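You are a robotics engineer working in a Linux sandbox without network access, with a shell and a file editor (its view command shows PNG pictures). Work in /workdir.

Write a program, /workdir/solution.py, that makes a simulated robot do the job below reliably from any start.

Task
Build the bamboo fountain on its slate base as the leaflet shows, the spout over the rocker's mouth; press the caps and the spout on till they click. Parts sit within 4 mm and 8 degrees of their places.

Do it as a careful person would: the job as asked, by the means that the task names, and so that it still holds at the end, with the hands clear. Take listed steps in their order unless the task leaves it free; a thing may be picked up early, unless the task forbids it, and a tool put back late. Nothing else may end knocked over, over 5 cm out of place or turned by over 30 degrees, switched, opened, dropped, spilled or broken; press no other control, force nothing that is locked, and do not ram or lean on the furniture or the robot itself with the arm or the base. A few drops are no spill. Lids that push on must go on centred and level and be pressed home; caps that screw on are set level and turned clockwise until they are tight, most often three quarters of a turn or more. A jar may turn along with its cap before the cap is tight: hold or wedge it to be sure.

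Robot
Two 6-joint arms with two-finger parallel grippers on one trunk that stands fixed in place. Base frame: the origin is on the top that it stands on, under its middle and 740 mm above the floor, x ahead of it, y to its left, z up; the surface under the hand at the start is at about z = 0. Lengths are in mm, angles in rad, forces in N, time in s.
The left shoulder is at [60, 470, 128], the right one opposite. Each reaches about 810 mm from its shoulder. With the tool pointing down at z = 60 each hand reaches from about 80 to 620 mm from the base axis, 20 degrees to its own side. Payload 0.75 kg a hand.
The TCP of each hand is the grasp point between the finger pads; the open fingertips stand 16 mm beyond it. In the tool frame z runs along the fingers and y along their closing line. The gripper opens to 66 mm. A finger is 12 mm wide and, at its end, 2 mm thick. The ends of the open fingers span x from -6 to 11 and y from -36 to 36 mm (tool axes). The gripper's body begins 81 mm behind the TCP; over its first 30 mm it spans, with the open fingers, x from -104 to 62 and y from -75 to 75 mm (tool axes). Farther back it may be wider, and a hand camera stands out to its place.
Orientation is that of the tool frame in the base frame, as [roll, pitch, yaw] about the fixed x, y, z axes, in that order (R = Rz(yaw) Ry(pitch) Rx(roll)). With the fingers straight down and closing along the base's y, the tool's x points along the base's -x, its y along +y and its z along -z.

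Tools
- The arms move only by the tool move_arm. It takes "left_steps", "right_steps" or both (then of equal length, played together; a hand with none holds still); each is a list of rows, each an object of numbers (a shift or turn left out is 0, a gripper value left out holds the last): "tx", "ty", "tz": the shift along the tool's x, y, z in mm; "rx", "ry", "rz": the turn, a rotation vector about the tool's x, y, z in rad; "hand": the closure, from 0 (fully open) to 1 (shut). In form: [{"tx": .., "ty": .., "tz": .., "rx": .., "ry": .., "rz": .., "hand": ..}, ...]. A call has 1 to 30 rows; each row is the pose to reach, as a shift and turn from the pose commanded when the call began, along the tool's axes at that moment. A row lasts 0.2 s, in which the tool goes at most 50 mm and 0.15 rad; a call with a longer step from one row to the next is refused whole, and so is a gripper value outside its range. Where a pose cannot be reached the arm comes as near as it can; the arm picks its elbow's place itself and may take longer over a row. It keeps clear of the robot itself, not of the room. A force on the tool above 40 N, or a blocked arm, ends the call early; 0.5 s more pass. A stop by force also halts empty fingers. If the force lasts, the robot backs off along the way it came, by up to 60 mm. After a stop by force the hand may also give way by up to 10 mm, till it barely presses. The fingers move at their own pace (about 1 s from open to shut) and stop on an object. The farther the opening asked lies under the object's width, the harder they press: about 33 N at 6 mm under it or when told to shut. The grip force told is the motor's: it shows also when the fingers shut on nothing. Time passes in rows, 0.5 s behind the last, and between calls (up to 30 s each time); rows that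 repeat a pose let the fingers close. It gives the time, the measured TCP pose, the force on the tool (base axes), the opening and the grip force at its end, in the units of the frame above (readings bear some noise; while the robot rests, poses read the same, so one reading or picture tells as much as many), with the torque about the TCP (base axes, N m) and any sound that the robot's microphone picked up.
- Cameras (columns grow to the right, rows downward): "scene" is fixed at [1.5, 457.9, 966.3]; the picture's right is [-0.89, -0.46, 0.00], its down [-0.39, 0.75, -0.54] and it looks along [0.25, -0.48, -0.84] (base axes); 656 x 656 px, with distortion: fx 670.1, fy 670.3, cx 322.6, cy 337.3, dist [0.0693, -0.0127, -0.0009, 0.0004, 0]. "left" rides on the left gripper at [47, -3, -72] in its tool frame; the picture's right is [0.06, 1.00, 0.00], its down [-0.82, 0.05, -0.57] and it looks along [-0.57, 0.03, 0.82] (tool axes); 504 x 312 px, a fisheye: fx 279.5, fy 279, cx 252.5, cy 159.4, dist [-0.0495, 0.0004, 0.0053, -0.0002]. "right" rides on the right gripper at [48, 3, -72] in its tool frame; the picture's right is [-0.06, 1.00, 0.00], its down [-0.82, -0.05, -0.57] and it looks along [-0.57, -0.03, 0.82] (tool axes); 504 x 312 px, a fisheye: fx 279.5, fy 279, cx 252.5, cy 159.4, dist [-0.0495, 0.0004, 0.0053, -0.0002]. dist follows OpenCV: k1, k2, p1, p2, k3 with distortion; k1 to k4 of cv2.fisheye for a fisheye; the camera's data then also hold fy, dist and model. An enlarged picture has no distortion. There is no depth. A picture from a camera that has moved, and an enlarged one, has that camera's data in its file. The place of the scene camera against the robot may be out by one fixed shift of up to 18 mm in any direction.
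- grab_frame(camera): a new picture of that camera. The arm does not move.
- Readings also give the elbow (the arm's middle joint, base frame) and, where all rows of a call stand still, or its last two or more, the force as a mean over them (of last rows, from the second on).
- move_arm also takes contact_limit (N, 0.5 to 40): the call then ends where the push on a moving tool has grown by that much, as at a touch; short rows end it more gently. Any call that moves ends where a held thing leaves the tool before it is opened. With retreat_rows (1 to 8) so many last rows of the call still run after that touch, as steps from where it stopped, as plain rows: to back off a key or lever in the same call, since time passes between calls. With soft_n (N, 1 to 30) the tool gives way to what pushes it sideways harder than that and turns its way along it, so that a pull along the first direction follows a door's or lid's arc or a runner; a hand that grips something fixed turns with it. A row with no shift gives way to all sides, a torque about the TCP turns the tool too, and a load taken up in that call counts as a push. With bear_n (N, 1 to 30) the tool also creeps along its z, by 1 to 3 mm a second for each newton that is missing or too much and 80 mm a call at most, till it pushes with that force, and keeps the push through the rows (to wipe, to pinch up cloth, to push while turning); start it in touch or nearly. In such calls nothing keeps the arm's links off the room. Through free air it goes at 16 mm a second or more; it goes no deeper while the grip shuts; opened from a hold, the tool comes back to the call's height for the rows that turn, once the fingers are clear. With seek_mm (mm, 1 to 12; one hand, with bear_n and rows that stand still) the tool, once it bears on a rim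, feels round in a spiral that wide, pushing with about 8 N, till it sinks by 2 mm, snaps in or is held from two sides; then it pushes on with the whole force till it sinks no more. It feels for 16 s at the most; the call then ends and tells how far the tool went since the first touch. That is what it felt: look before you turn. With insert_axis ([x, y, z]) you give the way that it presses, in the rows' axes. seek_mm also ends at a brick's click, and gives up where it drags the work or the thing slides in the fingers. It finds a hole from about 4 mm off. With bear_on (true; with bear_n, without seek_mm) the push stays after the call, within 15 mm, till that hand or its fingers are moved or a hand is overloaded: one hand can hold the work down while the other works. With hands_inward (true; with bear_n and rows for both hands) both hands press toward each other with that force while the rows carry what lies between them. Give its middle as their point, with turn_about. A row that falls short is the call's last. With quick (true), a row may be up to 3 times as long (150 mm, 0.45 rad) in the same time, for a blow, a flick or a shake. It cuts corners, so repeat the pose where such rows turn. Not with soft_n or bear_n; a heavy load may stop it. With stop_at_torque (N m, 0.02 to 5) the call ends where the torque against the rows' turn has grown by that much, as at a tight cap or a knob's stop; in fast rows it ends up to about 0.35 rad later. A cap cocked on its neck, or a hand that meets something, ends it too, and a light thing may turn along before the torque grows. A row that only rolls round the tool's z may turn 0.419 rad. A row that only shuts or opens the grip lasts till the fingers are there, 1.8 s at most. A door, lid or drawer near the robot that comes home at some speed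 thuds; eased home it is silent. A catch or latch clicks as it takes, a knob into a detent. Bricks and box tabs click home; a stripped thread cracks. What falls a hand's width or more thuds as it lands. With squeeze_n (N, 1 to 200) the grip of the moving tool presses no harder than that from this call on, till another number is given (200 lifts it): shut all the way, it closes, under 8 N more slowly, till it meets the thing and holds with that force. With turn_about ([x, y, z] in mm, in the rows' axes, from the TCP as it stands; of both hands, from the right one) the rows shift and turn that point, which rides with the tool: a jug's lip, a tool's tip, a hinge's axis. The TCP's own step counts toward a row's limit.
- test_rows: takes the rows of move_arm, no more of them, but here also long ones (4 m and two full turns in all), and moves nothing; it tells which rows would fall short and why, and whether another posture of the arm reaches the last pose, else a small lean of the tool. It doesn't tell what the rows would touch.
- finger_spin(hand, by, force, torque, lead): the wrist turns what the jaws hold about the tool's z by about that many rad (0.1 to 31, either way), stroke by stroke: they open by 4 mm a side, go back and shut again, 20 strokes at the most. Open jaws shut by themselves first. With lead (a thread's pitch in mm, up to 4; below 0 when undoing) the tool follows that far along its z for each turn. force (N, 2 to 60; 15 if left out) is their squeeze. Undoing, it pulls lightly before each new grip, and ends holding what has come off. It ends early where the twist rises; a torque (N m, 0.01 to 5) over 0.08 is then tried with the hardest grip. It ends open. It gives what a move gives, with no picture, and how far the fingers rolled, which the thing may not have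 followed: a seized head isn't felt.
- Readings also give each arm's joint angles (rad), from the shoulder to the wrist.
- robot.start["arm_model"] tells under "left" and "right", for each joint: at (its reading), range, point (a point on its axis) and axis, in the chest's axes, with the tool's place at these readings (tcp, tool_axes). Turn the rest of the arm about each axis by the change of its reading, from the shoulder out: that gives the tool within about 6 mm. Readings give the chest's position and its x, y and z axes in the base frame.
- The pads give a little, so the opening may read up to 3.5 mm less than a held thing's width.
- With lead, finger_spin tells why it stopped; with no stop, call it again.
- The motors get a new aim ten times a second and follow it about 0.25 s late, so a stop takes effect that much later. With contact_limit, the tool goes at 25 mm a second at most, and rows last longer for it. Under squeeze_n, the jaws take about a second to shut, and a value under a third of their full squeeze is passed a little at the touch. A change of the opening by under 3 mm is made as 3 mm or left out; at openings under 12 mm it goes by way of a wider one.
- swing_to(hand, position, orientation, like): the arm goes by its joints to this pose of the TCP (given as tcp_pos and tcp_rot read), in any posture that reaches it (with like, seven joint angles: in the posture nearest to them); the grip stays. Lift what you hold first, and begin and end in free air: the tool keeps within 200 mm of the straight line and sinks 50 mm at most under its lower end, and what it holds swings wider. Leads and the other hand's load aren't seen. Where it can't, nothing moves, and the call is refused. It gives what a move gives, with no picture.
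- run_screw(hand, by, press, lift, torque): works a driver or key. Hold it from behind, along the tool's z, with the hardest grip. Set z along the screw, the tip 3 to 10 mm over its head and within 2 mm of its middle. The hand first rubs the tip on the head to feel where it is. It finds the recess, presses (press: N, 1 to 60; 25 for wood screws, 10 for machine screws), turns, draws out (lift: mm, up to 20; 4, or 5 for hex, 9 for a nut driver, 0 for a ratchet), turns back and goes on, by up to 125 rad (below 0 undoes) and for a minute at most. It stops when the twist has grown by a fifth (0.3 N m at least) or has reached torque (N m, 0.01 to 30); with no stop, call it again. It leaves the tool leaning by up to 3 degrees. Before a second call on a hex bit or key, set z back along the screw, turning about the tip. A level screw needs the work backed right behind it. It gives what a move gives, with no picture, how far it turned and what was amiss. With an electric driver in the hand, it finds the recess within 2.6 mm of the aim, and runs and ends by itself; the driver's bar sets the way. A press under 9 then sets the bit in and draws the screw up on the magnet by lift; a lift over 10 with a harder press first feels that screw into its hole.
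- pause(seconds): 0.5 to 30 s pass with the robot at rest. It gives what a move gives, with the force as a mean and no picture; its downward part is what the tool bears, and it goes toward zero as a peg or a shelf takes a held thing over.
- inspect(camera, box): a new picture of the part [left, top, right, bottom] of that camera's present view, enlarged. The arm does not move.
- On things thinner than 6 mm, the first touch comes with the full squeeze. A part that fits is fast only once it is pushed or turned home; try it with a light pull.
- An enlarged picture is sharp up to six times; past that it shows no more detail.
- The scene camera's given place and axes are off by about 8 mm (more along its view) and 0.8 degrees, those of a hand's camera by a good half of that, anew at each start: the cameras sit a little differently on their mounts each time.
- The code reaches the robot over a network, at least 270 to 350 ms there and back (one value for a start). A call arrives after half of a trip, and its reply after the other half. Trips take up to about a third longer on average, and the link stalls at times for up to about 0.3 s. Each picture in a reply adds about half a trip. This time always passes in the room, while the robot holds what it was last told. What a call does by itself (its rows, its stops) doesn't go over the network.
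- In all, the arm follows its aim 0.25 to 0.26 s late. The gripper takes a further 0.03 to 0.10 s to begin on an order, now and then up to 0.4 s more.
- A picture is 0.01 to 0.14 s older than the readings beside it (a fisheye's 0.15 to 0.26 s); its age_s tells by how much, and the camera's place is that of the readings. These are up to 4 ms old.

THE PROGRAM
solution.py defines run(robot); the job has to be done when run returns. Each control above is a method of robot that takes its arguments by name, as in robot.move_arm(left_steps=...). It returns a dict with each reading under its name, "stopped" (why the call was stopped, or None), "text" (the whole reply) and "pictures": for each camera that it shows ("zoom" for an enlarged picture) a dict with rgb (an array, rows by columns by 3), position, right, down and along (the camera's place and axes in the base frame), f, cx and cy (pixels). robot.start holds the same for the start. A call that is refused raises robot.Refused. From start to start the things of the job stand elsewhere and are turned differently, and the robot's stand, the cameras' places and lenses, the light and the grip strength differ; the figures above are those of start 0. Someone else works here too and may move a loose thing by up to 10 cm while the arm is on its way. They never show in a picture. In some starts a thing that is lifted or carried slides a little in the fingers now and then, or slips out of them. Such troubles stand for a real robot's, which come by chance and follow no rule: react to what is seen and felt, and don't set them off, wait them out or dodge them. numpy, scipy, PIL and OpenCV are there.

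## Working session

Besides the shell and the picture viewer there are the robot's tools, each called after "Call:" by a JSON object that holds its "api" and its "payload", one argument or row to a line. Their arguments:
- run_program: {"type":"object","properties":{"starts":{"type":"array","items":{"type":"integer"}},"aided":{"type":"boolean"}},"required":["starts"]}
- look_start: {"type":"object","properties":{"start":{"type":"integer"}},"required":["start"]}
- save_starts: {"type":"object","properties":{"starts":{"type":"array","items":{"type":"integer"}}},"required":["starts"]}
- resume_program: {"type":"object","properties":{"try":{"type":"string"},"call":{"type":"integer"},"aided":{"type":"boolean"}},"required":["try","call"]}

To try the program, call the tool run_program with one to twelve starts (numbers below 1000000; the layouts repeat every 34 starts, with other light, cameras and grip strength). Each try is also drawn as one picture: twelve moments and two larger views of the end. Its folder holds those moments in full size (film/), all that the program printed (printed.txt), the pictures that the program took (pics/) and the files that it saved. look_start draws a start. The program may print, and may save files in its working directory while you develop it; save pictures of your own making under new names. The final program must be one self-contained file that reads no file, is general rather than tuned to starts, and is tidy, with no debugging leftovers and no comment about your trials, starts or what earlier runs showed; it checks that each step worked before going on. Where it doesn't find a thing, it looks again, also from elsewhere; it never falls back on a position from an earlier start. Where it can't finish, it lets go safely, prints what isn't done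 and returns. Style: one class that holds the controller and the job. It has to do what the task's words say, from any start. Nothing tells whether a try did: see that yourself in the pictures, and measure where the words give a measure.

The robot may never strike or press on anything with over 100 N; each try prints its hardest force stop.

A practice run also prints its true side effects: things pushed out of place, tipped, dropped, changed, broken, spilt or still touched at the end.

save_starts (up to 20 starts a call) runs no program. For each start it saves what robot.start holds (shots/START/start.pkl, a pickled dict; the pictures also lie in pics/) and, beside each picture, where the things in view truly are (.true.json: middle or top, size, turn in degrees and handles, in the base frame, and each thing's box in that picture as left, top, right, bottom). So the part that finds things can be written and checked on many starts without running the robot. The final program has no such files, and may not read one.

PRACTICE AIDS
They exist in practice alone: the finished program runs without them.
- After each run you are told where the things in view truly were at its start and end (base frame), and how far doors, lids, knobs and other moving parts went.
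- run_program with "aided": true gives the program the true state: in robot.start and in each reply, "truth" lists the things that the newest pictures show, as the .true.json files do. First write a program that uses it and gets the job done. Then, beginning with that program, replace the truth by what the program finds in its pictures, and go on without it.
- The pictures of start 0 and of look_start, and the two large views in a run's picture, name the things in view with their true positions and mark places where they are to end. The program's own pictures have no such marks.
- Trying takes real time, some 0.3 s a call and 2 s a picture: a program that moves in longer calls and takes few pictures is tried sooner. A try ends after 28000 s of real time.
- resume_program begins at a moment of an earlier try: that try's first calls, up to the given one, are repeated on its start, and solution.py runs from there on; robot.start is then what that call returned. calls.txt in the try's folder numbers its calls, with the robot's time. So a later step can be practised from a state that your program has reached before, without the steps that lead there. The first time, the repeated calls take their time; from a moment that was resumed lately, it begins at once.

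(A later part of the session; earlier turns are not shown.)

Call:
{"api": "run_program", "payload": {
  "starts": [48,34,40,69,70,71,76,77,78,79],
  "aided": true
}}

```text
start 48: the program ran to its end; ended at 2497 s after 1259 calls; force stops 0; side effects: none; picture: runs/018_start48/film.png
truly, at the start (base frame, mm): catch bowl middle [285.0, -166.0, 15.0], turned -88.0 degrees; knocking stone middle [277.0, -329.0, 18.0], turned -105.0 degrees; forked post middle [346.0, 526.0, 14.0], turned -154.0 degrees; forked post middle [151.0, 246.0, 14.0], turned -18.0 degrees; bamboo rocker middle [426.0, -227.0, 15.0], turned -90.0 degrees; bamboo column middle [100.0, -76.0, 50.0], turned 154.0 degrees; corded collar middle [453.0, -456.0, 7.0], turned 134.0 degrees; short cane middle [471.0, 184.0, 33.0], turned -130.0 degrees; medium cane middle [235.0, 343.0, 48.0], turned -90.0 degrees; long cane middle [235.0, 297.0, 57.0], turned -90.0 degrees; longest cane middle [235.0, 389.0, 66.0], turned -90.0 degrees; fence rail middle [460.0, 297.0, 6.0], turned -160.0 degrees; post cap middle [196.0, -193.0, 11.0], turned 101.0 degrees; post cap middle [102.0, -287.0, 11.0], turned -116.0 degrees; bamboo spout middle [457.0, 87.0, 12.0], turned -112.0 degrees; slate base middle [307.0, 30.0, 80.0], turned -90.0 degrees
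truly, at the end (base frame, mm): catch bowl middle [300.0, 107.0, 30.0], turned -61.0 degrees; knocking stone middle [301.0, -72.0, 33.0], turned -117.0 degrees; forked post middle [265.0, 25.0, 59.0], turned 90.0 degrees; forked post middle [336.0, 25.0, 59.0], turned 90.0 degrees; bamboo rocker middle [301.0, 12.0, 90.0], turned -90.0 degrees; bamboo column middle [357.0, 96.0, 72.0], turned -164.0 degrees; corded collar middle [356.0, 97.0, 129.0], turned 120.0 degrees; short cane middle [362.0, -88.0, 39.0], turned -134.0 degrees; medium cane middle [362.0, -62.0, 48.0], turned -75.0 degrees; long cane middle [362.0, -37.0, 57.0], turned -157.0 degrees; longest cane middle [363.0, -11.0, 66.0], turned -136.0 degrees; fence rail middle [363.0, -50.0, 53.0], turned 90.0 degrees; post cap middle [336.0, 25.0, 113.0], turned -37.0 degrees; post cap middle [265.0, 25.0, 113.0], turned -3.0 degrees; bamboo spout middle [336.0, 96.0, 157.0], turned -91.0 degrees; bamboo holder middle [270.0, 320.0, 11.0], turned -90.0 degrees
Setback: the spout slipped out of the fingers
Setback: the rail slipped out of the fingers
Setback: the fingers missed the collar
Setback: the collar slipped out of the fingers
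Setback: the post has shifted in the fingers
Setback: the right arm stopped: stopped in row 7 (right hand): the held thing left the tool; the commanded pose is now the measured one
Setback: the cap slipped out of the fingers
Setback: the cap has shifted in the fingers
The fountain is built.

start 34: the program ran to its end; ended at 1948 s after 1063 calls; force stops 0; side effects: none; picture: runs/018_start34/film.png
truly, at the start (base frame, mm): catch bowl middle [314.0, -642.0, 15.0], turned 52.0 degrees; knocking stone middle [656.0, -410.0, 18.0], turned 152.0 degrees; forked post middle [509.0, 248.0, 14.0], turned 151.0 degrees; forked post middle [395.0, 312.0, 14.0], turned -121.0 degrees; bamboo rocker middle [470.0, -446.0, 15.0], turned -91.0 degrees; bamboo column middle [279.0, -469.0, 50.0], turned -143.0 degrees; corded collar middle [226.0, -233.0, 7.0], turned 105.0 degrees; short cane middle [155.0, 319.0, 33.0], turned 85.0 degrees; medium cane middle [285.0, 193.0, 48.0], turned -90.0 degrees; long cane middle [285.0, 147.0, 57.0], turned -90.0 degrees; longest cane middle [285.0, 239.0, 66.0], turned -90.0 degrees; fence rail middle [127.0, 92.0, 6.0], turned 42.0 degrees; post cap middle [362.0, -422.0, 11.0], turned 83.0 degrees; post cap middle [143.0, -229.0, 11.0], turned 39.0 degrees; bamboo spout middle [138.0, -108.0, 12.0], turned 146.0 degrees; slate base middle [357.0, -120.0, 80.0], turned -90.0 degrees
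truly, at the end (base frame, mm): catch bowl middle [351.0, -41.0, 30.0], turned 104.0 degrees; knocking stone middle [351.0, -222.0, 33.0], turned -168.0 degrees; forked post middle [386.0, -125.0, 59.0], turned 89.0 degrees; forked post middle [315.0, -125.0, 59.0], turned 90.0 degrees; bamboo rocker middle [349.0, -137.0, 90.0], turned -91.0 degrees; bamboo column middle [406.0, -53.0, 72.0], turned 74.0 degrees; corded collar middle [407.0, -53.0, 129.0], turned 152.0 degrees; short cane middle [412.0, -238.0, 39.0], turned 104.0 degrees; medium cane middle [413.0, -211.0, 48.0], turned -106.0 degrees; long cane middle [412.0, -186.0, 57.0], turned -120.0 degrees; longest cane middle [413.0, -160.0, 66.0], turned 158.0 degrees; fence rail middle [412.0, -198.0, 53.0], turned 91.0 degrees; post cap middle [315.0, -125.0, 113.0], turned 108.0 degrees; post cap middle [387.0, -125.0, 114.0], turned -10.0 degrees; bamboo spout middle [386.0, -54.0, 157.0], turned -90.0 degrees; bamboo holder middle [320.0, 169.0, 11.0], turned -90.0 degrees
Setback: the short cane slipped out of the fingers
Setback: the medium cane slipped out of the fingers
Setback: the column slipped out of the fingers
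Setback: the post has shifted in the fingers
Setback: the rocker slipped out of the fingers
The fountain is built.

start 40: the program ran to its end; ended at 2834 s after 1529 calls; force stops 0; side effects: none; picture: runs/018_start40/film.png
truly, at the start (base frame, mm): catch bowl middle [177.0, -131.0, 15.0], turned -5.0 degrees; knocking stone middle [246.0, -490.0, 18.0], turned -96.0 degrees; forked post middle [359.0, 449.0, 14.0], turned -151.0 degrees; forked post middle [103.0, 208.0, 14.0], turned -166.0 degrees; bamboo rocker middle [459.0, -292.0, 15.0], turned -104.0 degrees; bamboo column middle [452.0, -428.0, 50.0], turned 32.0 degrees; corded collar middle [306.0, -309.0, 7.0], turned 20.0 degrees; short cane middle [153.0, 43.0, 33.0], turned 110.0 degrees; medium cane middle [278.0, 264.0, 48.0], turned -96.0 degrees; long cane middle [273.0, 219.0, 57.0], turned -96.0 degrees; longest cane middle [283.0, 310.0, 66.0], turned -96.0 degrees; fence rail middle [524.0, 272.0, 6.0], turned -64.0 degrees; post cap middle [326.0, -230.0, 11.0], turned 11.0 degrees; post cap middle [168.0, -363.0, 11.0], turned -85.0 degrees; bamboo spout middle [434.0, 198.0, 12.0], turned -20.0 degrees; slate base middle [357.0, -20.0, 80.0], turned -90.0 degrees
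truly, at the end (base frame, mm): catch bowl middle [349.0, 58.0, 30.0], turned -47.0 degrees; knocking stone middle [351.0, -121.0, 33.0], turned 10.0 degrees; forked post middle [314.0, -24.0, 59.0], turned 89.0 degrees; forked post middle [386.0, -25.0, 59.0], turned 89.0 degrees; bamboo rocker middle [350.0, -37.0, 90.0], turned -91.0 degrees; bamboo column middle [407.0, 45.0, 72.0], turned 39.0 degrees; corded collar middle [406.0, 47.0, 129.0], turned 16.0 degrees; short cane middle [413.0, -138.0, 39.0], turned 118.0 degrees; medium cane middle [412.0, -112.0, 48.0], turned 114.0 degrees; long cane middle [413.0, -85.0, 57.0], turned -105.0 degrees; longest cane middle [412.0, -59.0, 66.0], turned -110.0 degrees; fence rail middle [413.0, -98.0, 53.0], turned -90.0 degrees; post cap middle [134.0, -90.0, 11.0], turned -111.0 degrees; post cap middle [386.0, -25.0, 114.0], turned 145.0 degrees; bamboo spout middle [434.0, 198.0, 12.0], turned -20.0 degrees; bamboo holder middle [311.0, 238.0, 11.0], turned -96.0 degrees
Setback: the short cane slipped out of the fingers
Setback: the column slipped out of the fingers
Setback: the stone slipped out of the fingers
Setback: the cap slipped out of the fingers
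Setback: the cap does not go in
Setback: the cap does not go in
Setback: the cap does not go in
Setback: the cap does not go in
Setback: the cap does not go in
Setback: the cap does not go in
Setback: the cap does not go in
Not in place: cap, spout

start 69: the program ran to its end; ended at 2025 s after 1022 calls; force stops 0; side effects: none; picture: runs/018_start69/film.png
truly, at the start (base frame, mm): catch bowl middle [322.0, -335.0, 15.0], turned 59.0 degrees; knocking stone middle [205.0, -50.0, 18.0], turned -3.0 degrees; forked post middle [538.0, 450.0, 14.0], turned 174.0 degrees; forked post middle [532.0, 138.0, 14.0], turned -155.0 degrees; bamboo rocker middle [467.0, -215.0, 15.0], turned -117.0 degrees; bamboo column middle [276.0, -103.0, 50.0], turned -158.0 degrees; corded collar middle [217.0, 43.0, 7.0], turned 17.0 degrees; short cane middle [617.0, 366.0, 33.0], turned 68.0 degrees; medium cane middle [284.0, 438.0, 48.0], turned -110.0 degrees; long cane middle [268.0, 394.0, 57.0], turned -110.0 degrees; longest cane middle [300.0, 481.0, 66.0], turned -110.0 degrees; fence rail middle [475.0, 349.0, 6.0], turned 83.0 degrees; post cap middle [330.0, -408.0, 11.0], turned -2.0 degrees; post cap middle [270.0, -207.0, 11.0], turned -159.0 degrees; bamboo spout middle [153.0, 226.0, 12.0], turned -89.0 degrees; slate base middle [357.0, 80.0, 80.0], turned -90.0 degrees
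truly, at the end (base frame, mm): catch bowl middle [350.0, 159.0, 30.0], turned 31.0 degrees; knocking stone middle [350.0, -22.0, 33.0], turned -42.0 degrees; forked post middle [315.0, 75.0, 59.0], turned 90.0 degrees; forked post middle [386.0, 75.0, 59.0], turned 90.0 degrees; bamboo rocker middle [351.0, 63.0, 90.0], turned -89.0 degrees; bamboo column middle [406.0, 146.0, 72.0], turned -175.0 degrees; corded collar middle [406.0, 147.0, 129.0], turned -129.0 degrees; short cane middle [413.0, -38.0, 39.0], turned 15.0 degrees; medium cane middle [412.0, -12.0, 48.0], turned 153.0 degrees; long cane middle [412.0, 14.0, 57.0], turned -138.0 degrees; longest cane middle [412.0, 40.0, 66.0], turned -148.0 degrees; fence rail middle [413.0, 0.0, 53.0], turned 90.0 degrees; post cap middle [315.0, 75.0, 113.0], turned 44.0 degrees; post cap middle [386.0, 75.0, 113.0], turned -5.0 degrees; bamboo spout middle [386.0, 146.0, 157.0], turned -91.0 degrees; bamboo holder middle [309.0, 404.0, 11.0], turned -110.0 degrees
Setback: the long cane slipped out of the fingers
Setback: the column slipped out of the fingers
Setback: the fingers missed the collar
Setback: the bowl slipped out of the fingers
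Setback: the rocker slipped out of the fingers
Setback: the left arm stopped: stopped in row 30 (left hand): the held thing left the tool; the commanded pose is now the measured one
Setback: the right arm fell short
The fountain is built.

start 70: the program ran to its end; ended at 1951 s after 996 calls; force stops 0; side effects: none; picture: runs/018_start70/film.png
truly, at the start (base frame, mm): catch bowl middle [208.0, 12.0, 15.0], turned -74.0 degrees; knocking stone middle [209.0, -449.0, 18.0], turned 26.0 degrees; forked post middle [474.0, 314.0, 14.0], turned -172.0 degrees; forked post middle [172.0, 136.0, 14.0], turned -144.0 degrees; bamboo rocker middle [511.0, -357.0, 15.0], turned -71.0 degrees; bamboo column middle [286.0, -103.0, 50.0], turned 41.0 degrees; corded collar middle [506.0, -55.0, 7.0], turned -75.0 degrees; short cane middle [526.0, 291.0, 33.0], turned -20.0 degrees; medium cane middle [285.0, 393.0, 48.0], turned -90.0 degrees; long cane middle [285.0, 347.0, 57.0], turned -90.0 degrees; longest cane middle [285.0, 439.0, 66.0], turned -90.0 degrees; fence rail middle [179.0, 316.0, 6.0], turned 69.0 degrees; post cap middle [177.0, -375.0, 11.0], turned -120.0 degrees; post cap middle [334.0, -319.0, 11.0], turned 1.0 degrees; bamboo spout middle [479.0, 476.0, 12.0], turned -122.0 degrees; slate base middle [357.0, 80.0, 80.0], turned -90.0 degrees
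truly, at the end (base frame, mm): catch bowl middle [350.0, 158.0, 30.0], turned 34.0 degrees; knocking stone middle [351.0, -22.0, 33.0], turned 178.0 degrees; forked post middle [387.0, 75.0, 59.0], turned 90.0 degrees; forked post middle [315.0, 75.0, 59.0], turned -90.0 degrees; bamboo rocker middle [351.0, 62.0, 90.0], turned -90.0 degrees; bamboo column middle [406.0, 146.0, 72.0], turned 71.0 degrees; corded collar middle [406.0, 145.0, 129.0], turned -6.0 degrees; short cane middle [412.0, -38.0, 39.0], turned -47.0 degrees; medium cane middle [412.0, -12.0, 48.0], turned -70.0 degrees; long cane middle [412.0, 14.0, 57.0], turned 177.0 degrees; longest cane middle [412.0, 40.0, 66.0], turned -135.0 degrees; fence rail middle [413.0, 1.0, 53.0], turned -90.0 degrees; post cap middle [315.0, 75.0, 113.0], turned 21.0 degrees; post cap middle [387.0, 75.0, 113.0], turned 175.0 degrees; bamboo spout middle [386.0, 146.0, 157.0], turned -90.0 degrees; bamboo holder middle [320.0, 370.0, 11.0], turned -90.0 degrees
Setback: the long cane slipped out of the fingers
Setback: the stone slipped out of the fingers
Setback: the post slipped out of the fingers
Setback: the spout slipped out of the fingers
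The fountain is built.

start 71: the program ran to its end; ended at 1867 s after 1014 calls; force stops 0; side effects: none; picture: runs/018_start71/film.png
truly, at the start (base frame, mm): catch bowl middle [225.0, -72.0, 15.0], turned -178.0 degrees; knocking stone middle [89.0, -241.0, 18.0], turned 40.0 degrees; forked post middle [158.0, 173.0, 14.0], turned -49.0 degrees; forked post middle [184.0, 75.0, 14.0], turned 83.0 degrees; bamboo rocker middle [411.0, -244.0, 15.0], turned -97.0 degrees; bamboo column middle [282.0, -154.0, 50.0], turned 179.0 degrees; corded collar middle [181.0, -236.0, 7.0], turned 92.0 degrees; short cane middle [578.0, 267.0, 33.0], turned -154.0 degrees; medium cane middle [285.0, 343.0, 48.0], turned -90.0 degrees; long cane middle [285.0, 297.0, 57.0], turned -90.0 degrees; longest cane middle [285.0, 389.0, 66.0], turned -90.0 degrees; fence rail middle [435.0, 298.0, 6.0], turned 48.0 degrees; post cap middle [411.0, -447.0, 11.0], turned -34.0 degrees; post cap middle [340.0, -445.0, 11.0], turned 121.0 degrees; bamboo spout middle [429.0, 406.0, 12.0], turned 8.0 degrees; slate base middle [357.0, 30.0, 80.0], turned -90.0 degrees
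truly, at the end (base frame, mm): catch bowl middle [351.0, 107.0, 30.0], turned -101.0 degrees; knocking stone middle [351.0, -72.0, 33.0], turned -10.0 degrees; forked post middle [315.0, 25.0, 59.0], turned 90.0 degrees; forked post middle [387.0, 25.0, 59.0], turned 90.0 degrees; bamboo rocker middle [350.0, 13.0, 90.0], turned -91.0 degrees; bamboo column middle [407.0, 96.0, 72.0], turned -147.0 degrees; corded collar middle [407.0, 95.0, 129.0], turned 129.0 degrees; short cane middle [412.0, -88.0, 39.0], turned 106.0 degrees; medium cane middle [412.0, -62.0, 48.0], turned 108.0 degrees; long cane middle [412.0, -36.0, 57.0], turned -127.0 degrees; longest cane middle [412.0, -10.0, 66.0], turned -146.0 degrees; fence rail middle [413.0, -49.0, 53.0], turned -90.0 degrees; post cap middle [315.0, 25.0, 113.0], turned 37.0 degrees; post cap middle [387.0, 25.0, 113.0], turned -150.0 degrees; bamboo spout middle [386.0, 97.0, 157.0], turned -92.0 degrees; bamboo holder middle [320.0, 320.0, 11.0], turned -90.0 degrees
Setback: the short cane slipped out of the fingers
Setback: the collar slipped out of the fingers
Setback: the bowl slipped out of the fingers
Setback: the post slipped out of the fingers
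The fountain is built.

start 76: the program ran to its end; ended at 2271 s after 1304 calls; force stops 0; side effects: none; picture: runs/018_start76/film.png
truly, at the start (base frame, mm): catch bowl middle [203.0, -168.0, 15.0], turned 116.0 degrees; knocking stone middle [279.0, -58.0, 18.0], turned -34.0 degrees; forked post middle [224.0, 376.0, 14.0], turned 19.0 degrees; forked post middle [519.0, 528.0, 14.0], turned -13.0 degrees; bamboo rocker middle [493.0, -233.0, 15.0], turned 97.0 degrees; bamboo column middle [416.0, -77.0, 50.0], turned 44.0 degrees; corded collar middle [289.0, -384.0, 7.0], turned -63.0 degrees; short cane middle [584.0, 445.0, 33.0], turned 161.0 degrees; medium cane middle [285.0, 443.0, 48.0], turned -90.0 degrees; long cane middle [285.0, 397.0, 57.0], turned -90.0 degrees; longest cane middle [285.0, 489.0, 66.0], turned -90.0 degrees; fence rail middle [497.0, 253.0, 6.0], turned 77.0 degrees; post cap middle [172.0, 114.0, 11.0], turned -31.0 degrees; post cap middle [195.0, -39.0, 11.0], turned 165.0 degrees; bamboo spout middle [465.0, 409.0, 12.0], turned -81.0 degrees; bamboo holder middle [320.0, 420.0, 11.0], turned -90.0 degrees
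truly, at the end (base frame, mm): catch bowl middle [351.0, 207.0, 30.0], turned 177.0 degrees; knocking stone middle [351.0, 26.0, 33.0], turned -86.0 degrees; forked post middle [386.0, 124.0, 59.0], turned 92.0 degrees; forked post middle [315.0, 124.0, 59.0], turned 90.0 degrees; bamboo rocker middle [350.0, 112.0, 90.0], turned -89.0 degrees; bamboo column middle [407.0, 196.0, 72.0], turned 102.0 degrees; corded collar middle [407.0, 196.0, 129.0], turned -137.0 degrees; short cane middle [412.0, 11.0, 39.0], turned 92.0 degrees; medium cane middle [413.0, 37.0, 48.0], turned 158.0 degrees; long cane middle [413.0, 63.0, 57.0], turned -120.0 degrees; longest cane middle [413.0, 89.0, 66.0], turned -144.0 degrees; fence rail middle [412.0, 51.0, 53.0], turned 90.0 degrees; post cap middle [386.0, 124.0, 113.0], turned 8.0 degrees; post cap middle [407.0, -110.0, 18.0], turned -106.0 degrees; bamboo spout middle [465.0, 409.0, 12.0], turned -81.0 degrees; bamboo holder middle [320.0, 420.0, 11.0], turned -90.0 degrees
Setback: the column slipped out of the fingers
Setback: the collar slipped out of the fingers
Setback: the stone slipped out of the fingers
Setback: the cap slipped out of the fingers
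Setback: the cap does not go in
Setback: the cap does not go in
Setback: the cap does not go in
Setback: the cap does not go in
Setback: the cap does not go in
Setback: the cap does not go in
Not in place: cap, spout

start 77: the program ran to its end; ended at 2065 s after 1026 calls; force stops 0; side effects: none; picture: runs/018_start77/film.png
truly, at the start (base frame, mm): catch bowl middle [318.0, -387.0, 15.0], turned -98.0 degrees; knocking stone middle [195.0, -96.0, 18.0], turned -57.0 degrees; forked post middle [268.0, 455.0, 14.0], turned 129.0 degrees; forked post middle [444.0, 247.0, 14.0], turned -23.0 degrees; bamboo rocker middle [535.0, -397.0, 15.0], turned 83.0 degrees; bamboo column middle [195.0, -202.0, 50.0], turned 98.0 degrees; corded collar middle [375.0, -250.0, 7.0], turned 131.0 degrees; short cane middle [119.0, 317.0, 33.0], turned -26.0 degrees; medium cane middle [300.0, 291.0, 48.0], turned -94.0 degrees; long cane middle [296.0, 245.0, 57.0], turned -94.0 degrees; longest cane middle [304.0, 337.0, 66.0], turned -94.0 degrees; fence rail middle [215.0, 159.0, 6.0], turned -101.0 degrees; post cap middle [247.0, -468.0, 11.0], turned 120.0 degrees; post cap middle [278.0, -266.0, 11.0], turned 170.0 degrees; bamboo spout middle [481.0, 384.0, 12.0], turned -46.0 degrees; slate base middle [357.0, -20.0, 80.0], turned -90.0 degrees
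truly, at the end (base frame, mm): catch bowl middle [350.0, 58.0, 30.0], turned -73.0 degrees; knocking stone middle [350.0, -123.0, 33.0], turned -85.0 degrees; forked post middle [314.0, -25.0, 59.0], turned 91.0 degrees; forked post middle [387.0, -25.0, 59.0], turned -90.0 degrees; bamboo rocker middle [350.0, -37.0, 90.0], turned -89.0 degrees; bamboo column middle [406.0, 47.0, 72.0], turned -5.0 degrees; corded collar middle [406.0, 47.0, 129.0], turned 84.0 degrees; short cane middle [412.0, -138.0, 39.0], turned 176.0 degrees; medium cane middle [412.0, -112.0, 48.0], turned 67.0 degrees; long cane middle [412.0, -86.0, 57.0], turned -106.0 degrees; longest cane middle [412.0, -60.0, 66.0], turned -92.0 degrees; fence rail middle [413.0, -98.0, 53.0], turned -90.0 degrees; post cap middle [315.0, -25.0, 114.0], turned 137.0 degrees; post cap middle [387.0, -25.0, 113.0], turned 128.0 degrees; bamboo spout middle [386.0, 47.0, 157.0], turned -93.0 degrees; bamboo holder middle [332.0, 266.0, 11.0], turned -94.0 degrees
Setback: the column slipped out of the fingers
Setback: the fingers missed the collar
Setback: the bowl slipped out of the fingers
Setback: the post slipped out of the fingers
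Setback: the rocker slipped out of the fingers
The fountain is built.

start 78: the program ran to its end; ended at 2112 s after 1087 calls; force stops 0; side effects: none; picture: runs/018_start78/film.png
truly, at the start (base frame, mm): catch bowl middle [510.0, -40.0, 15.0], turned -29.0 degrees; knocking stone middle [338.0, -180.0, 18.0], turned -50.0 degrees; forked post middle [187.0, 72.0, 14.0], turned 4.0 degrees; forked post middle [128.0, 216.0, 14.0], turned -11.0 degrees; bamboo rocker middle [452.0, -223.0, 15.0], turned -104.0 degrees; bamboo column middle [255.0, -99.0, 50.0], turned -165.0 degrees; corded collar middle [284.0, -266.0, 7.0], turned 118.0 degrees; short cane middle [527.0, 305.0, 33.0], turned 160.0 degrees; medium cane middle [294.0, 384.0, 48.0], turned -87.0 degrees; long cane middle [297.0, 339.0, 57.0], turned -87.0 degrees; longest cane middle [292.0, 430.0, 66.0], turned -87.0 degrees; fence rail middle [438.0, 436.0, 6.0], turned -106.0 degrees; post cap middle [122.0, -13.0, 11.0], turned 88.0 degrees; post cap middle [131.0, -151.0, 11.0], turned -99.0 degrees; bamboo spout middle [513.0, 77.0, 12.0], turned 41.0 degrees; slate base middle [357.0, 80.0, 80.0], turned -90.0 degrees
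truly, at the end (base frame, mm): catch bowl middle [350.0, 158.0, 30.0], turned -5.0 degrees; knocking stone middle [350.0, -23.0, 33.0], turned -67.0 degrees; forked post middle [386.0, 75.0, 59.0], turned 90.0 degrees; forked post middle [315.0, 74.0, 59.0], turned 90.0 degrees; bamboo rocker middle [351.0, 62.0, 90.0], turned -90.0 degrees; bamboo column middle [406.0, 145.0, 72.0], turned -143.0 degrees; corded collar middle [406.0, 145.0, 129.0], turned 58.0 degrees; short cane middle [412.0, -38.0, 39.0], turned 117.0 degrees; medium cane middle [413.0, -13.0, 48.0], turned -135.0 degrees; long cane middle [412.0, 14.0, 57.0], turned -93.0 degrees; longest cane middle [412.0, 39.0, 66.0], turned -136.0 degrees; fence rail middle [412.0, 0.0, 53.0], turned 90.0 degrees; post cap middle [386.0, 75.0, 113.0], turned 91.0 degrees; post cap middle [315.0, 74.0, 113.0], turned -52.0 degrees; bamboo spout middle [386.0, 145.0, 157.0], turned -88.0 degrees; bamboo holder middle [330.0, 363.0, 11.0], turned -87.0 degrees
Setback: the medium cane slipped out of the fingers
Setback: the collar slipped out of the fingers
Setback: the bowl slipped out of the fingers
Setback: the spout slipped out of the fingers
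The fountain is built.

start 79: the program ran to its end; ended at 2930 s after 1328 calls; force stops 0; side effects: bam post on the floor; picture: runs/018_start79/film.png
truly, at the start (base frame, mm): catch bowl middle [429.0, -204.0, 15.0], turned 107.0 degrees; knocking stone middle [202.0, 71.0, 18.0], turned -152.0 degrees; forked post middle [555.0, 293.0, 14.0], turned -75.0 degrees; forked post middle [182.0, 156.0, 14.0], turned 92.0 degrees; bamboo rocker middle [490.0, -339.0, 15.0], turned -165.0 degrees; bamboo column middle [508.0, -113.0, 50.0], turned -59.0 degrees; corded collar middle [321.0, -176.0, 7.0], turned -17.0 degrees; short cane middle [446.0, 281.0, 33.0], turned 166.0 degrees; medium cane middle [256.0, 425.0, 48.0], turned -102.0 degrees; long cane middle [247.0, 380.0, 57.0], turned -102.0 degrees; longest cane middle [265.0, 470.0, 66.0], turned -102.0 degrees; fence rail middle [468.0, 407.0, 6.0], turned -124.0 degrees; post cap middle [247.0, -346.0, 11.0], turned 150.0 degrees; post cap middle [310.0, -326.0, 11.0], turned 70.0 degrees; bamboo spout middle [562.0, 430.0, 12.0], turned 7.0 degrees; slate base middle [357.0, 80.0, 80.0], turned -90.0 degrees
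truly, at the end (base frame, mm): catch bowl middle [351.0, 159.0, 30.0], turned 13.0 degrees; knocking stone middle [349.0, -22.0, 33.0], turned 136.0 degrees; forked post middle [386.0, 75.0, 59.0], turned 90.0 degrees; bamboo rocker middle [490.0, -339.0, 15.0], turned -165.0 degrees; bamboo column middle [406.0, 147.0, 72.0], turned -125.0 degrees; corded collar middle [406.0, 146.0, 129.0], turned -24.0 degrees; short cane middle [412.0, -38.0, 39.0], turned 167.0 degrees; medium cane middle [412.0, -12.0, 48.0], turned 118.0 degrees; long cane middle [412.0, 14.0, 57.0], turned -119.0 degrees; longest cane middle [412.0, 40.0, 66.0], turned 75.0 degrees; fence rail middle [413.0, 0.0, 53.0], turned -91.0 degrees; post cap middle [247.0, -346.0, 11.0], turned 150.0 degrees; post cap middle [310.0, -326.0, 11.0], turned 70.0 degrees; bamboo spout middle [562.0, 430.0, 12.0], turned 7.0 degrees; bamboo holder middle [285.0, 395.0, 11.0], turned -101.0 degrees
Setback: the longest cane slipped out of the fingers
Setback: the fingers missed the rail
Setback: the post slipped out of the fingers
Setback: the post was not found
Setback: the post was not found
Setback: the post was not found
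Setback: the post was not found
Setback: the post was not found
Setback: the post was not found
Not in place: post, rocker, cap, cap, spout
```

```bash
cd /workdir; ls runs | tail -25; for s in 40 76; do echo == $s; awk '/NOTE DROP cap/{f=1} f' runs/018_start$s/log.txt | grep -vE "board|align|grip \[" | cut -c1-210 | head -48; done
```

```text
015_start17
015_start18
015_start39
015_start53
015_start7
016_start34
016_start36
016_start37
016_start38
016_start40
016_start42
016_start46
016_start48
016_start49
016_start50
018_start34
018_start40
018_start48
018_start69
018_start70
018_start71
018_start76
018_start77
018_start78
018_start79
== 40
[1780.0 c 104] NOTE DROP cap [ 343. -225.  113.]
[1781.4 c 104]    reply: right None ['heard: thud'] [ 0.752 -0.091  2.028 -0.061  0.974  0.183]
[1787.8 c 104] SETBACK the cap slipped out of the fingers
[1797.0 c 104] FIND AGAIN ['cap'] [404.186 -22.857 162.805]
[1836.3 c 105] search 109 8 views; MB 347
[1836.3 c 106]   findings 8
[1870.6 c 107] search 110 12 views; MB 347
[1870.6 c 107]   findings 16
[1870.6 c 107]   rivals 0.92 [0.847]
[1870.6 c 107] found cap [-41.7 168.9  10.5] z [ 0. -0.  1.] fill 0.8 match 0.92 shown 0.67
[1870.6 c 107] PLAN cap right final cost 0.3 pad [ 0.  0. 12.] z [-0.152 -0.218 -0.964] [ 0.25  -0.068 -0.966] 54 54
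[1886.5 c 109]   v111 locate cap 0.00/0 0.00/0 0.06/214 0.00/0 strain 3.52
[1886.5 c 109]     moved [-14.082   9.099   0.138] [-0.024 -0.22   0.28 ] trim [ 1.267 -0.819 -0.311] fill [0.    0.    0.013] match 0.06
[1886.5 c 109] FIND AGAIN ['cap'] [ 188.196 -358.353    0.215]
[1906.6 c 110] search 112 5 views; MB 347
[1906.6 c 110]   findings 12
[1906.6 c 110]   rivals 0.82 [0.712]
[1906.6 c 110] found cap [ 154.  -319.5   10.2] z [ 0.07 -0.08  0.99] fill 0.81 match 0.82 shown 1.8
[1906.6 c 110] PLAN cap right final cost 0.35 pad [ 0.  0. 12.] z [-0.21  -0.138 -0.968] [-0.066  0.25  -0.966] 54 54
[1919.2 c 111]   v113 locate cap 0.00/0 0.95/80 1.00/213 0.00/0 strain 2.3
[1919.2 c 111]     moved [ 1.498 -0.699  0.301] [-3.772 -2.9    0.208] trim [ 0.868 -0.091 -0.049] fill [0.    0.289 0.96 ] match 0.97
[1929.7 c 111]   gripped cap 34.2 of 36 32.6 [[0.3, -1.2, 1.4], [-1.7, -1.5, -0.6], [-0.3, -1.9, -0.9], [0.0, -0.7, 0.5]]
[1938.9 c 111]   v114 load cap 0.00/0 0.95/142 0.98/180 0.99/155 strain 0.94
[1943.5 c 111]   v115 load cap 0.00/0 0.98/143 0.99/180 1.00/180 strain 0.57
[1951.4 c 111]     lower [(10.0, -1.0, -2.1, 8.2, 2.6), (6.0, -0.3, 0.1, 9.1, 3.0), (2.0, -0.0, -0.9, 3.4, 2.9), (-2.0, 0.8, -1.0, 0.6, 7.8), (-3.0, -0.4, -0.6, 1.0, -1.5)]
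[1951.4 c 112]   v116 load cap 0.00/0 0.96/128 0.99/180 1.00/186 strain 0.46
[1955.6 c 112]    reply: right None ['heard: snap'] [0.857 0.6   1.072 0.18  1.344 2.185]
[1959.5 c 112]   v117 locate cap 0.97/30 0.97/169 0.98/213 1.00/166 strain 1.08
[1959.5 c 112]     moved [-0.372 -0.304  1.227] [-0.055 -0.021  0.98 ] trim [-0.564  0.403 -0.109] fill [0.877 0.667 0.967] match 0.96
[1959.5 c 112] RESULT cap [  5.315  35.633 103.227] [1.317 0.001] True
[1968.4 c 113]   v118 locate cap 0.00/0 0.96/172 0.91/208 1.00/160 strain 1.19
[1968.4 c 113]     moved [ 0.457 -0.486 -0.274] [0.005 0.16  1.339] trim [0.143 0.182 0.562] fill [0.    0.665 0.944] match 0.92
[1976.5 c 113]     push 9 [-0.817 -1.107 -0.218] [-4.4, -5.6, 5.1]
[1977.9 c 113]     push 14 [-0.742 -0.673 -0.161] [1.0, 1.8, 11.4]
[1979.3 c 113]     push 19 [-0.867 -0.835 -0.276] [5.1, 6.8, 18.9]
[1980.8 c 113]     push 23 [-0.867 -0.823 -0.876] [3.4, 4.5, 20.6]
[1982.3 c 113]     push 27 [-0.867 -0.823 -0.876] [3.2, 3.4, 23.6]
[1988.2 c 113]   v119 locate cap 0.00/0 0.99/170 0.92/221 1.00/160 strain 1.4
[1988.2 c 113]     moved [-0.517 -0.555  1.417] [-0.06   0.087  0.37 ] trim [-0.083 -0.423 -0.252] fill [0.    0.652 0.939] match 0.94
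[1988.2 c 113] RESULT cap [  5.567  35.468 103.417] [1.607 0.002] True
[1988.2 c 113] PLAN cap left final cost 0.1 pad [ 0.  0. 12.] z [-0.07  -0.247 -0.966] [ 0.224 -0.13  -0.966] 54 54
[2002.7 c 115]   v120 locate cap 0.06/76 0.28/209 0.18/98 0.00/0 strain 4.02
[2002.7 c 115]     moved [ -2.769 -16.899   0.276] [0.541 1.663 0.659] trim [ 1.943  1.183 -1.134] fill [0.697 0.192 0.814] match 0.21
[2002.7 c 115] FIND AGAIN ['cap'] [-41.669 168.919  -0.104]
[2024.6 c 116] search 121 5 views; MB 347
[2024.6 c 116]   findings 0
[2043.2 c 116] search 122 7 views; MB 347
[2043.2 c 116]   findings 0
== 76
[1456.9 c 102] NOTE DROP cap [215. -32. 187.]
[1458.4 c 102]    reply: left None ['heard: thud'] [-1.279  0.492  0.929 -0.002  1.574 -0.229]
[1463.4 c 103] SETBACK the cap slipped out of the fingers
[1472.5 c 103] FIND AGAIN ['cap'] [317.948 122.897 155.549]
[1499.2 c 104] search 105 6 views; MB 250
[1499.2 c 104]   findings 10
[1499.2 c 104]   rivals 0.76 [0.683]
[1499.2 c 104] found cap [204.2 -55.2  10.7] z [-0.02  0.06  1.  ] fill 0.65 match 0.76 shown 3.0
[1505.4 c 104] PLAN cap left final cost 0.05 pad [ 0.  0. 12.] z [ 0.024 -0.058 -0.998] [ 0. -0. -1.] 54 54
[1524.6 c 105]   v106 locate cap 0.00/0 0.89/216 0.00/0 0.00/0 strain 1.2
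[1524.6 c 105]     moved [-0.303  1.941  0.558] [ 0.036 -0.381  2.693] trim [ 0.027 -0.175 -1.254] fill [0.    0.663 0.   ] match 0.87
[1534.2 c 105]   gripped cap 34.4 of 36 23.7 [[-0.1, -0.3, -0.3], [-0.6, -0.6, -3.0], [-0.3, -0.7, -0.9]]
[1542.0 c 107]   v107 load cap 0.00/0 0.95/183 0.63/93 0.95/46 strain 2.65
[1547.2 c 107]   v108 load cap 0.00/0 0.95/184 0.69/83 1.00/46 strain 1.6
[1565.2 c 107]     lower [(10.0, 1.0, -0.4, 10.7, 4.8), (6.0, 1.1, -0.6, 9.8, 8.6), ('W', 1.0, -0.4, 9.3, 1.6), (2.0, 1.9, -1.6, 8.7, 13.7), ('W', 1.3, -1.9, 9.5, 6.1), (-2.0, 2.0, -2.0, 8.2, 15.0), ('W', 2.6, 
[1569.6 c 108]   v109 load cap 0.00/0 0.91/186 0.79/87 1.00/46 strain 2.14
[1575.0 c 109]   v110 load cap 0.00/0 0.93/188 0.79/85 1.00/60 strain 1.63
[1593.6 c 109]     lower [(9.4, 1.9, 0.1, 10.7, 5.1), (5.4, 1.3, -1.1, 9.7, 13.3), ('W', 0.9, -1.3, 10.5, 3.6), (1.4, 0.0, -0.9, 9.3, 15.9), ('W', 0.0, -1.4, 9.5, 8.8), (-2.6, 1.2, -1.5, 8.9, 18.9), ('W', 1.8, 
[1597.9 c 111]   v111 load cap 0.00/0 0.91/193 0.78/91 1.00/69 strain 1.9
[1616.7 c 111]     lower [(10.0, 1.1, 0.1, 10.1, 4.2), (6.0, 1.5, -0.3, 9.5, 10.7), ('W', -0.0, -1.1, 9.4, 3.0), (2.0, 0.6, -1.7, 9.5, 13.0), ('W', 0.4, -1.6, 9.4, 6.9), (-2.0, 0.8, -1.9, 9.7, 18.3), ('W', 0.5,
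[1621.1 c 112]   v112 load cap 0.00/0 0.89/188 0.85/87 1.00/83 strain 1.58
[1639.9 c 112]     lower [(10.0, -0.3, 0.0, 9.8, -1.3), (6.0, 1.3, -0.5, 10.0, 11.8), ('W', 0.8, -0.5, 9.7, 2.9), (2.0, 1.0, -0.6, 9.7, 13.3), ('W', -0.1, -1.3, 9.2, 7.2), (-2.0, 0.6, -1.4, 9.8, 15.8), ('W', 0.
[1644.2 c 113]   v113 load cap 0.00/0 0.85/191 0.79/90 1.00/83 strain 1.75
[1662.8 c 113]     lower [(10.0, -0.2, 1.1, 9.9, -1.6), (6.0, 1.0, -1.1, 9.6, 10.0), ('W', 0.2, -0.8, 9.0, 3.6), (2.0, 1.2, -0.6, 9.3, 13.4), ('W', 0.5, -0.3, 8.5, 6.5), (-2.0, 0.5, -0.3, 8.2, 18.4), ('W', 0.8,
[1664.5 c 113] SETBACK the cap does not go in
[1672.9 c 113] PLAN cap left final cost 0.05 pad [ 1.66  -0.144  9.893] z [ 0.097  0.095 -0.991] [ 0.023  0.135 -0.991] None 53.9
[1679.9 c 115]   v114 load cap 0.00/0 0.94/190 0.74/59 0.96/52 strain 2.5
[1685.0 c 116]   v115 load cap 0.00/0 0.91/188 0.72/67 1.00/52 strain 2.24
[1700.5 c 116]     lower [(9.7, 0.5, -0.2, 9.8, 2.5), (5.7, 1.4, -0.8, 9.1, 9.6), (1.7, 2.1, -1.1, 9.3, 13.6), ('W', 1.5, -0.3, 8.9, 6.5), (-2.3, 2.0, -0.7, 9.3, 16.7), ('W', 2.3, -1.2, 8.7, 8.0)]
[1705.0 c 117]   v116 load cap 0.00/0 0.95/190 0.80/60 1.00/53 strain 2.48
[1713.7 c 118]   v117 load cap 0.00/0 0.98/190 0.69/66 1.00/53 strain 2.46
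[1727.3 c 118]     lower [(8.2, -0.2, -0.0, 10.3, 4.5), (4.2, 0.6, -1.4, 9.7, 7.5), ('W', 0.8, -0.9, 9.4, 4.3), (0.2, 0.7, -0.8, 9.4, 12.1), ('W', 1.0, -1.3, 9.1, 3.5)]
[1731.5 c 119]   v118 load cap 0.00/0 0.97/190 0.72/67 1.00/60 strain 2.92
[1745.8 c 119]     lower [(10.0, -0.6, -0.7, 9.9, 0.8), (6.0, 0.2, -0.0, 7.2, 4.9), (2.0, 0.2, -0.0, 7.2, 9.4), ('W', 0.3, 0.5, 6.8, 5.9), (-2.0, 0.6, -0.1, 6.7, 14.7), ('W', 0.8, -0.4, 6.7, 9.2)]
[1750.1 c 119]   v119 load cap 0.00/0 0.99/186 0.83/46 1.00/57 strain 2.53
[1764.6 c 119]     lower [(10.0, -0.5, -0.1, 10.4, -1.8), (6.0, 0.5, -1.9, 8.6, 8.0), (2.0, 0.8, -1.7, 8.4, 12.5), ('W', -0.2, -1.3, 7.9, 3.9), (-2.0, 0.9, -1.4, 7.8, 16.4), ('W', 0.5, -1.7, 8.0, 8.6)]
[1768.7 c 119]   v120 load cap 0.00/0 1.00/183 0.95/44 1.00/60 strain 2.32
[1773.6 c 120]   v121 load cap 0.89/34 0.98/186 0.91/45 1.00/65 strain 2.57
[1776.7 c 120]   v122 load cap 0.86/20 1.00/185 0.91/45 1.00/65 strain 2.34
[1790.8 c 120]     lower [(9.5, 0.2, -0.0, 9.9, 2.2), (5.5, 1.3, -0.4, 8.5, 8.8), (1.5, 1.8, -0.0, 8.4, 15.2), ('W', 2.1, -0.5, 8.6, 5.9), (-2.5, 1.1, 0.4, 7.8, 15.8), ('W', 1.3, -0.9, 8.8, 10.4)]
[1792.5 c 120] SETBACK the cap does not go in
[1800.4 c 120] PLAN cap left final cost 0.13 pad [ 0.495 -0.495  7.623] z [ 0.286  0.173 -0.942] [ 0.272  0.185 -0.944] None 53.9
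[1804.0 c 121]   v123 load cap 0.90/76 1.00/182 0.82/58 0.99/78 strain 3.1
[1808.8 c 121]   v124 load cap 0.85/80 1.00/182 0.69/65 1.00/74 strain 2.92
[1823.2 c 121]     lower [(10.0, 0.2, -0.5, 11.2, 3.6), (6.0, 0.0, -2.1, 9.2, 6.9), (2.0, 0.8, -2.8, 8.7, 9.5), ('W', 1.7, -2.7, 9.2, 5.3), (-2.0, 2.7, -1.7, 9.0, 14.8), ('W', 2.9, -1.7, 9.0, 9.2)]
[1827.8 c 122]   v125 load cap 0.84/88 1.00/189 0.78/51 1.00/75 strain 1.7
[1832.8 c 122]   v126 load cap 0.84/92 1.00/189 0.77/62 1.00/78 strain 1.1
[1847.7 c 122]     lower [(10.0, 1.0, -0.6, 11.4, 3.9), (6.0, 0.9, -2.4, 10.9, 8.3), (2.0, 2.1, -2.5, 9.6, 11.0), ('W', 3.1, -1.7, 9.9, 6.2), (-2.0, 4.4, -2.8, 10.0, 15.8), ('W', 3.8, -2.8, 9.9, 8.1)]
```

```bash
cd /workdir && for d in runs/018_start*; do echo "== $d"; grep -E "NOTE DROP|table right" $d/log.txt | cut -c1-100 | tr '\n' ';' | sed -E 's/\[ *[0-9.]+ c *[0-9]+\] //g; s/NOTE DROP //g; s/  +/ /g'; echo; awk '/NOTE DROP/{f=1} f&&/ found /{print; f=0}' $d/log.txt | cut -c16-130; done
```

```text
== runs/018_start34
table right [-790. 530.];short cane [134. 285. 124.];medium cane [ 400. -116. 153.];column [ 418. -326. 215.];rocker [ 468. -367. 203.];
found short cane [109.  302.7   8.3] z [ 0.66 -0.75  0.08] fill 0.92 match 0.81 shown 3.68
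found medium cane [ 401.5 -114.4   54.7] z [-0.01  0.01 -1.  ] fill 0.94 match 0.82 shown 3.63
found column [ 343.5 -371.7   14.6] z [-0.67 -0.74  0.  ] fill 0.96 match 0.93 shown 1.2
found rocker [ 467.7 -376.7   14.8] z [-0.  0.  1.] fill 0.93 match 0.86 shown 2.32
== runs/018_start40
table right [-660. 650.];short cane [ 421. -122. 178.];column [ 471. -424. 96.];stone [ 290. -467. 193.];cap [ 343. -225. 113.];
found short cane [ 422.9 -119.4   44.9] z [0.01 0.01 1.  ] fill 0.92 match 0.76 shown 3.4
found column [ 406.8 -380.8   14.7] z [ 0.92 -0.4  -0.  ] fill 0.98 match 0.98 shown 2.87
found stone [ 209.1 -400.4   17.5] z [-0.    0.01 -1.  ] fill 0.9 match 0.84 shown 2.0
found cap [-41.7 168.9  10.5] z [ 0. -0.  1.] fill 0.8 match 0.92 shown 0.67
== runs/018_start48
table right [-620. 660.];spout [478. 92. 198.];rail [436. 113. 180.];collar [482. -81. 186.];cap [ 244. -111. 220.];
found spout [464.6  28.4  12.7] z [-0.1  -0.99  0.01] fill 0.93 match 0.79 shown 3.0
found rail [435.6 114.5   5.1] z [-0. -0.  1.] fill 0.82 match 0.86 shown 2.14
found collar [436.8 -47.2   6.5] z [ 0.01 -0.01  1.  ] fill 0.86 match 0.92 shown 2.0
found cap [ 242.1 -173.3   11. ] z [-0.02  0.05  1.  ] fill 0.69 match 0.76 shown 3.57
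== runs/018_start69
table right [-570. 720.];long cane [415. 131. 186.];column [368. 9. 118.];bowl [420. -41. 127.];rocker [ 470. -208. 77.];
found long cane [419.2 130.8  58.1] z [-0.01 -0.01  1.  ] fill 0.89 match 0.72 shown 3.48
found column [366.8   7.4  71.8] z [0. 0. 1.] fill 0.91 match 0.94 shown 3.91
found bowl [ 541.8 -110.2   15.1] z [ 0.01 -0.01 -1.  ] fill 0.92 match 0.94 shown 0.55
found rocker [ 464.8 -217.3   14.8] z [ 0. -0.  1.] fill 0.92 match 0.88 shown 2.23
== runs/018_start70
table right [-560. 730.];long cane [289. 350. 172.];stone [ 410. -240. 174.];post [217. 84. 201.];spout [522. 468. 123.];
found long cane [288.4 352.5  57.9] z [-0.02 -0.04  1.  ] fill 0.8 match 0.9 shown 1.36
found stone [ 337.8 -162.3   19. ] z [ 0.6  -0.79 -0.1 ] fill 0.98 match 0.88 shown 4.0
found post [241.6 160.9  13.4] z [-0.14  0.99  0.  ] fill 0.94 match 0.97 shown 2.77
found spout [546.3 296.3  11.1] z [ 0.27  0.96 -0.  ] fill 0.96 match 0.95 shown 3.42
== runs/018_start71
table right [-610. 680.];short cane [577. 183. 174.];collar [261. -43. 133.];bowl [361. 104. 184.];post [223. 209. 198.];
found short cane [618.8 231.5   7.9] z [ 0.66  0.75 -0.01] fill 0.97 match 0.78 shown 1.0
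found collar [309.7 -66.   28.4] z [-0.01 -0.01  1.  ] fill 0.9 match 0.8 shown 3.69
found bowl [363.6 114.9  34.6] z [0.21 0.   0.98] fill 0.92 match 0.94 shown 3.84
found post [199.  170.2  14.1] z [-0.57 -0.82  0.  ] fill 0.91 match 0.85 shown 3.0
== runs/018_start76
table right [-530. 770.];column [419. -78. 43.];collar [ 117. -101. 187.];stone [279. -61. 161.];cap [215. -32. 187.];
found column [418.5 -78.9  49.9] z [ 0. -0.  1.] fill 0.94 match 0.93 shown 3.0
found collar [ 77.4 -32.2   6.3] z [-0.01 -0.01  1.  ] fill 0.86 match 0.81 shown 2.43
found stone [ 193.3 -114.3   18.7] z [ 0.86  0.52 -0.01] fill 0.94 match 0.85 shown 2.99
found cap [204.2 -55.2  10.7] z [-0.02  0.06  1.  ] fill 0.65 match 0.76 shown 3.0
== runs/018_start77
table right [-710. 600.];column [ 290. -172. 156.];bowl [ 325. -414. 89.];post [482. 268. 200.];rocker [ 523. -250. 204.];
found column [ 220.5 -152.    14.6] z [1.  0.1 0. ] fill 0.9 match 0.77 shown 1.31
found bowl [ 322.7 -414.    14.6] z [ 0.   -0.01  1.  ] fill 0.86 match 0.92 shown 3.43
found post [505.7 188.9  14.3] z [-0.41 -0.91  0.  ] fill 0.94 match 0.96 shown 2.09
found rocker [ 485.4 -255.6   15.6] z [-0.01  0.    1.  ] fill 0.97 match 0.93 shown 2.32
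== runs/018_start78
table right [-600. 720.];medium cane [287. 385. 80.];collar [ 278. -267. 171.];bowl [461. 28. 163.];spout [413. 14. 151.];
found medium cane [310.2 386.1  31.6] z [-0.99 -0.1   0.06] fill 0.91 match 0.74 shown 2.62
found collar [ 271.5 -263.1    6.4] z [-0.   -0.01  1.  ] fill 0.87 match 0.92 shown 2.39
found bowl [497.1 -79.   14.7] z [0.   0.01 1.  ] fill 0.81 match 0.86 shown 1.0
found spout [ 569.2 -135.    12.1] z [0.7  0.71 0.01] fill 0.86 match 0.76 shown 3.28
== runs/018_start79
table right [-550. 740.];longest cane [433. 227. 214.];post [545. 192. 195.];
found longest cane [501.9 202.1   6.5] z [ 1.   -0.07 -0.03] fill 0.96 match 0.91 shown 2.71
```

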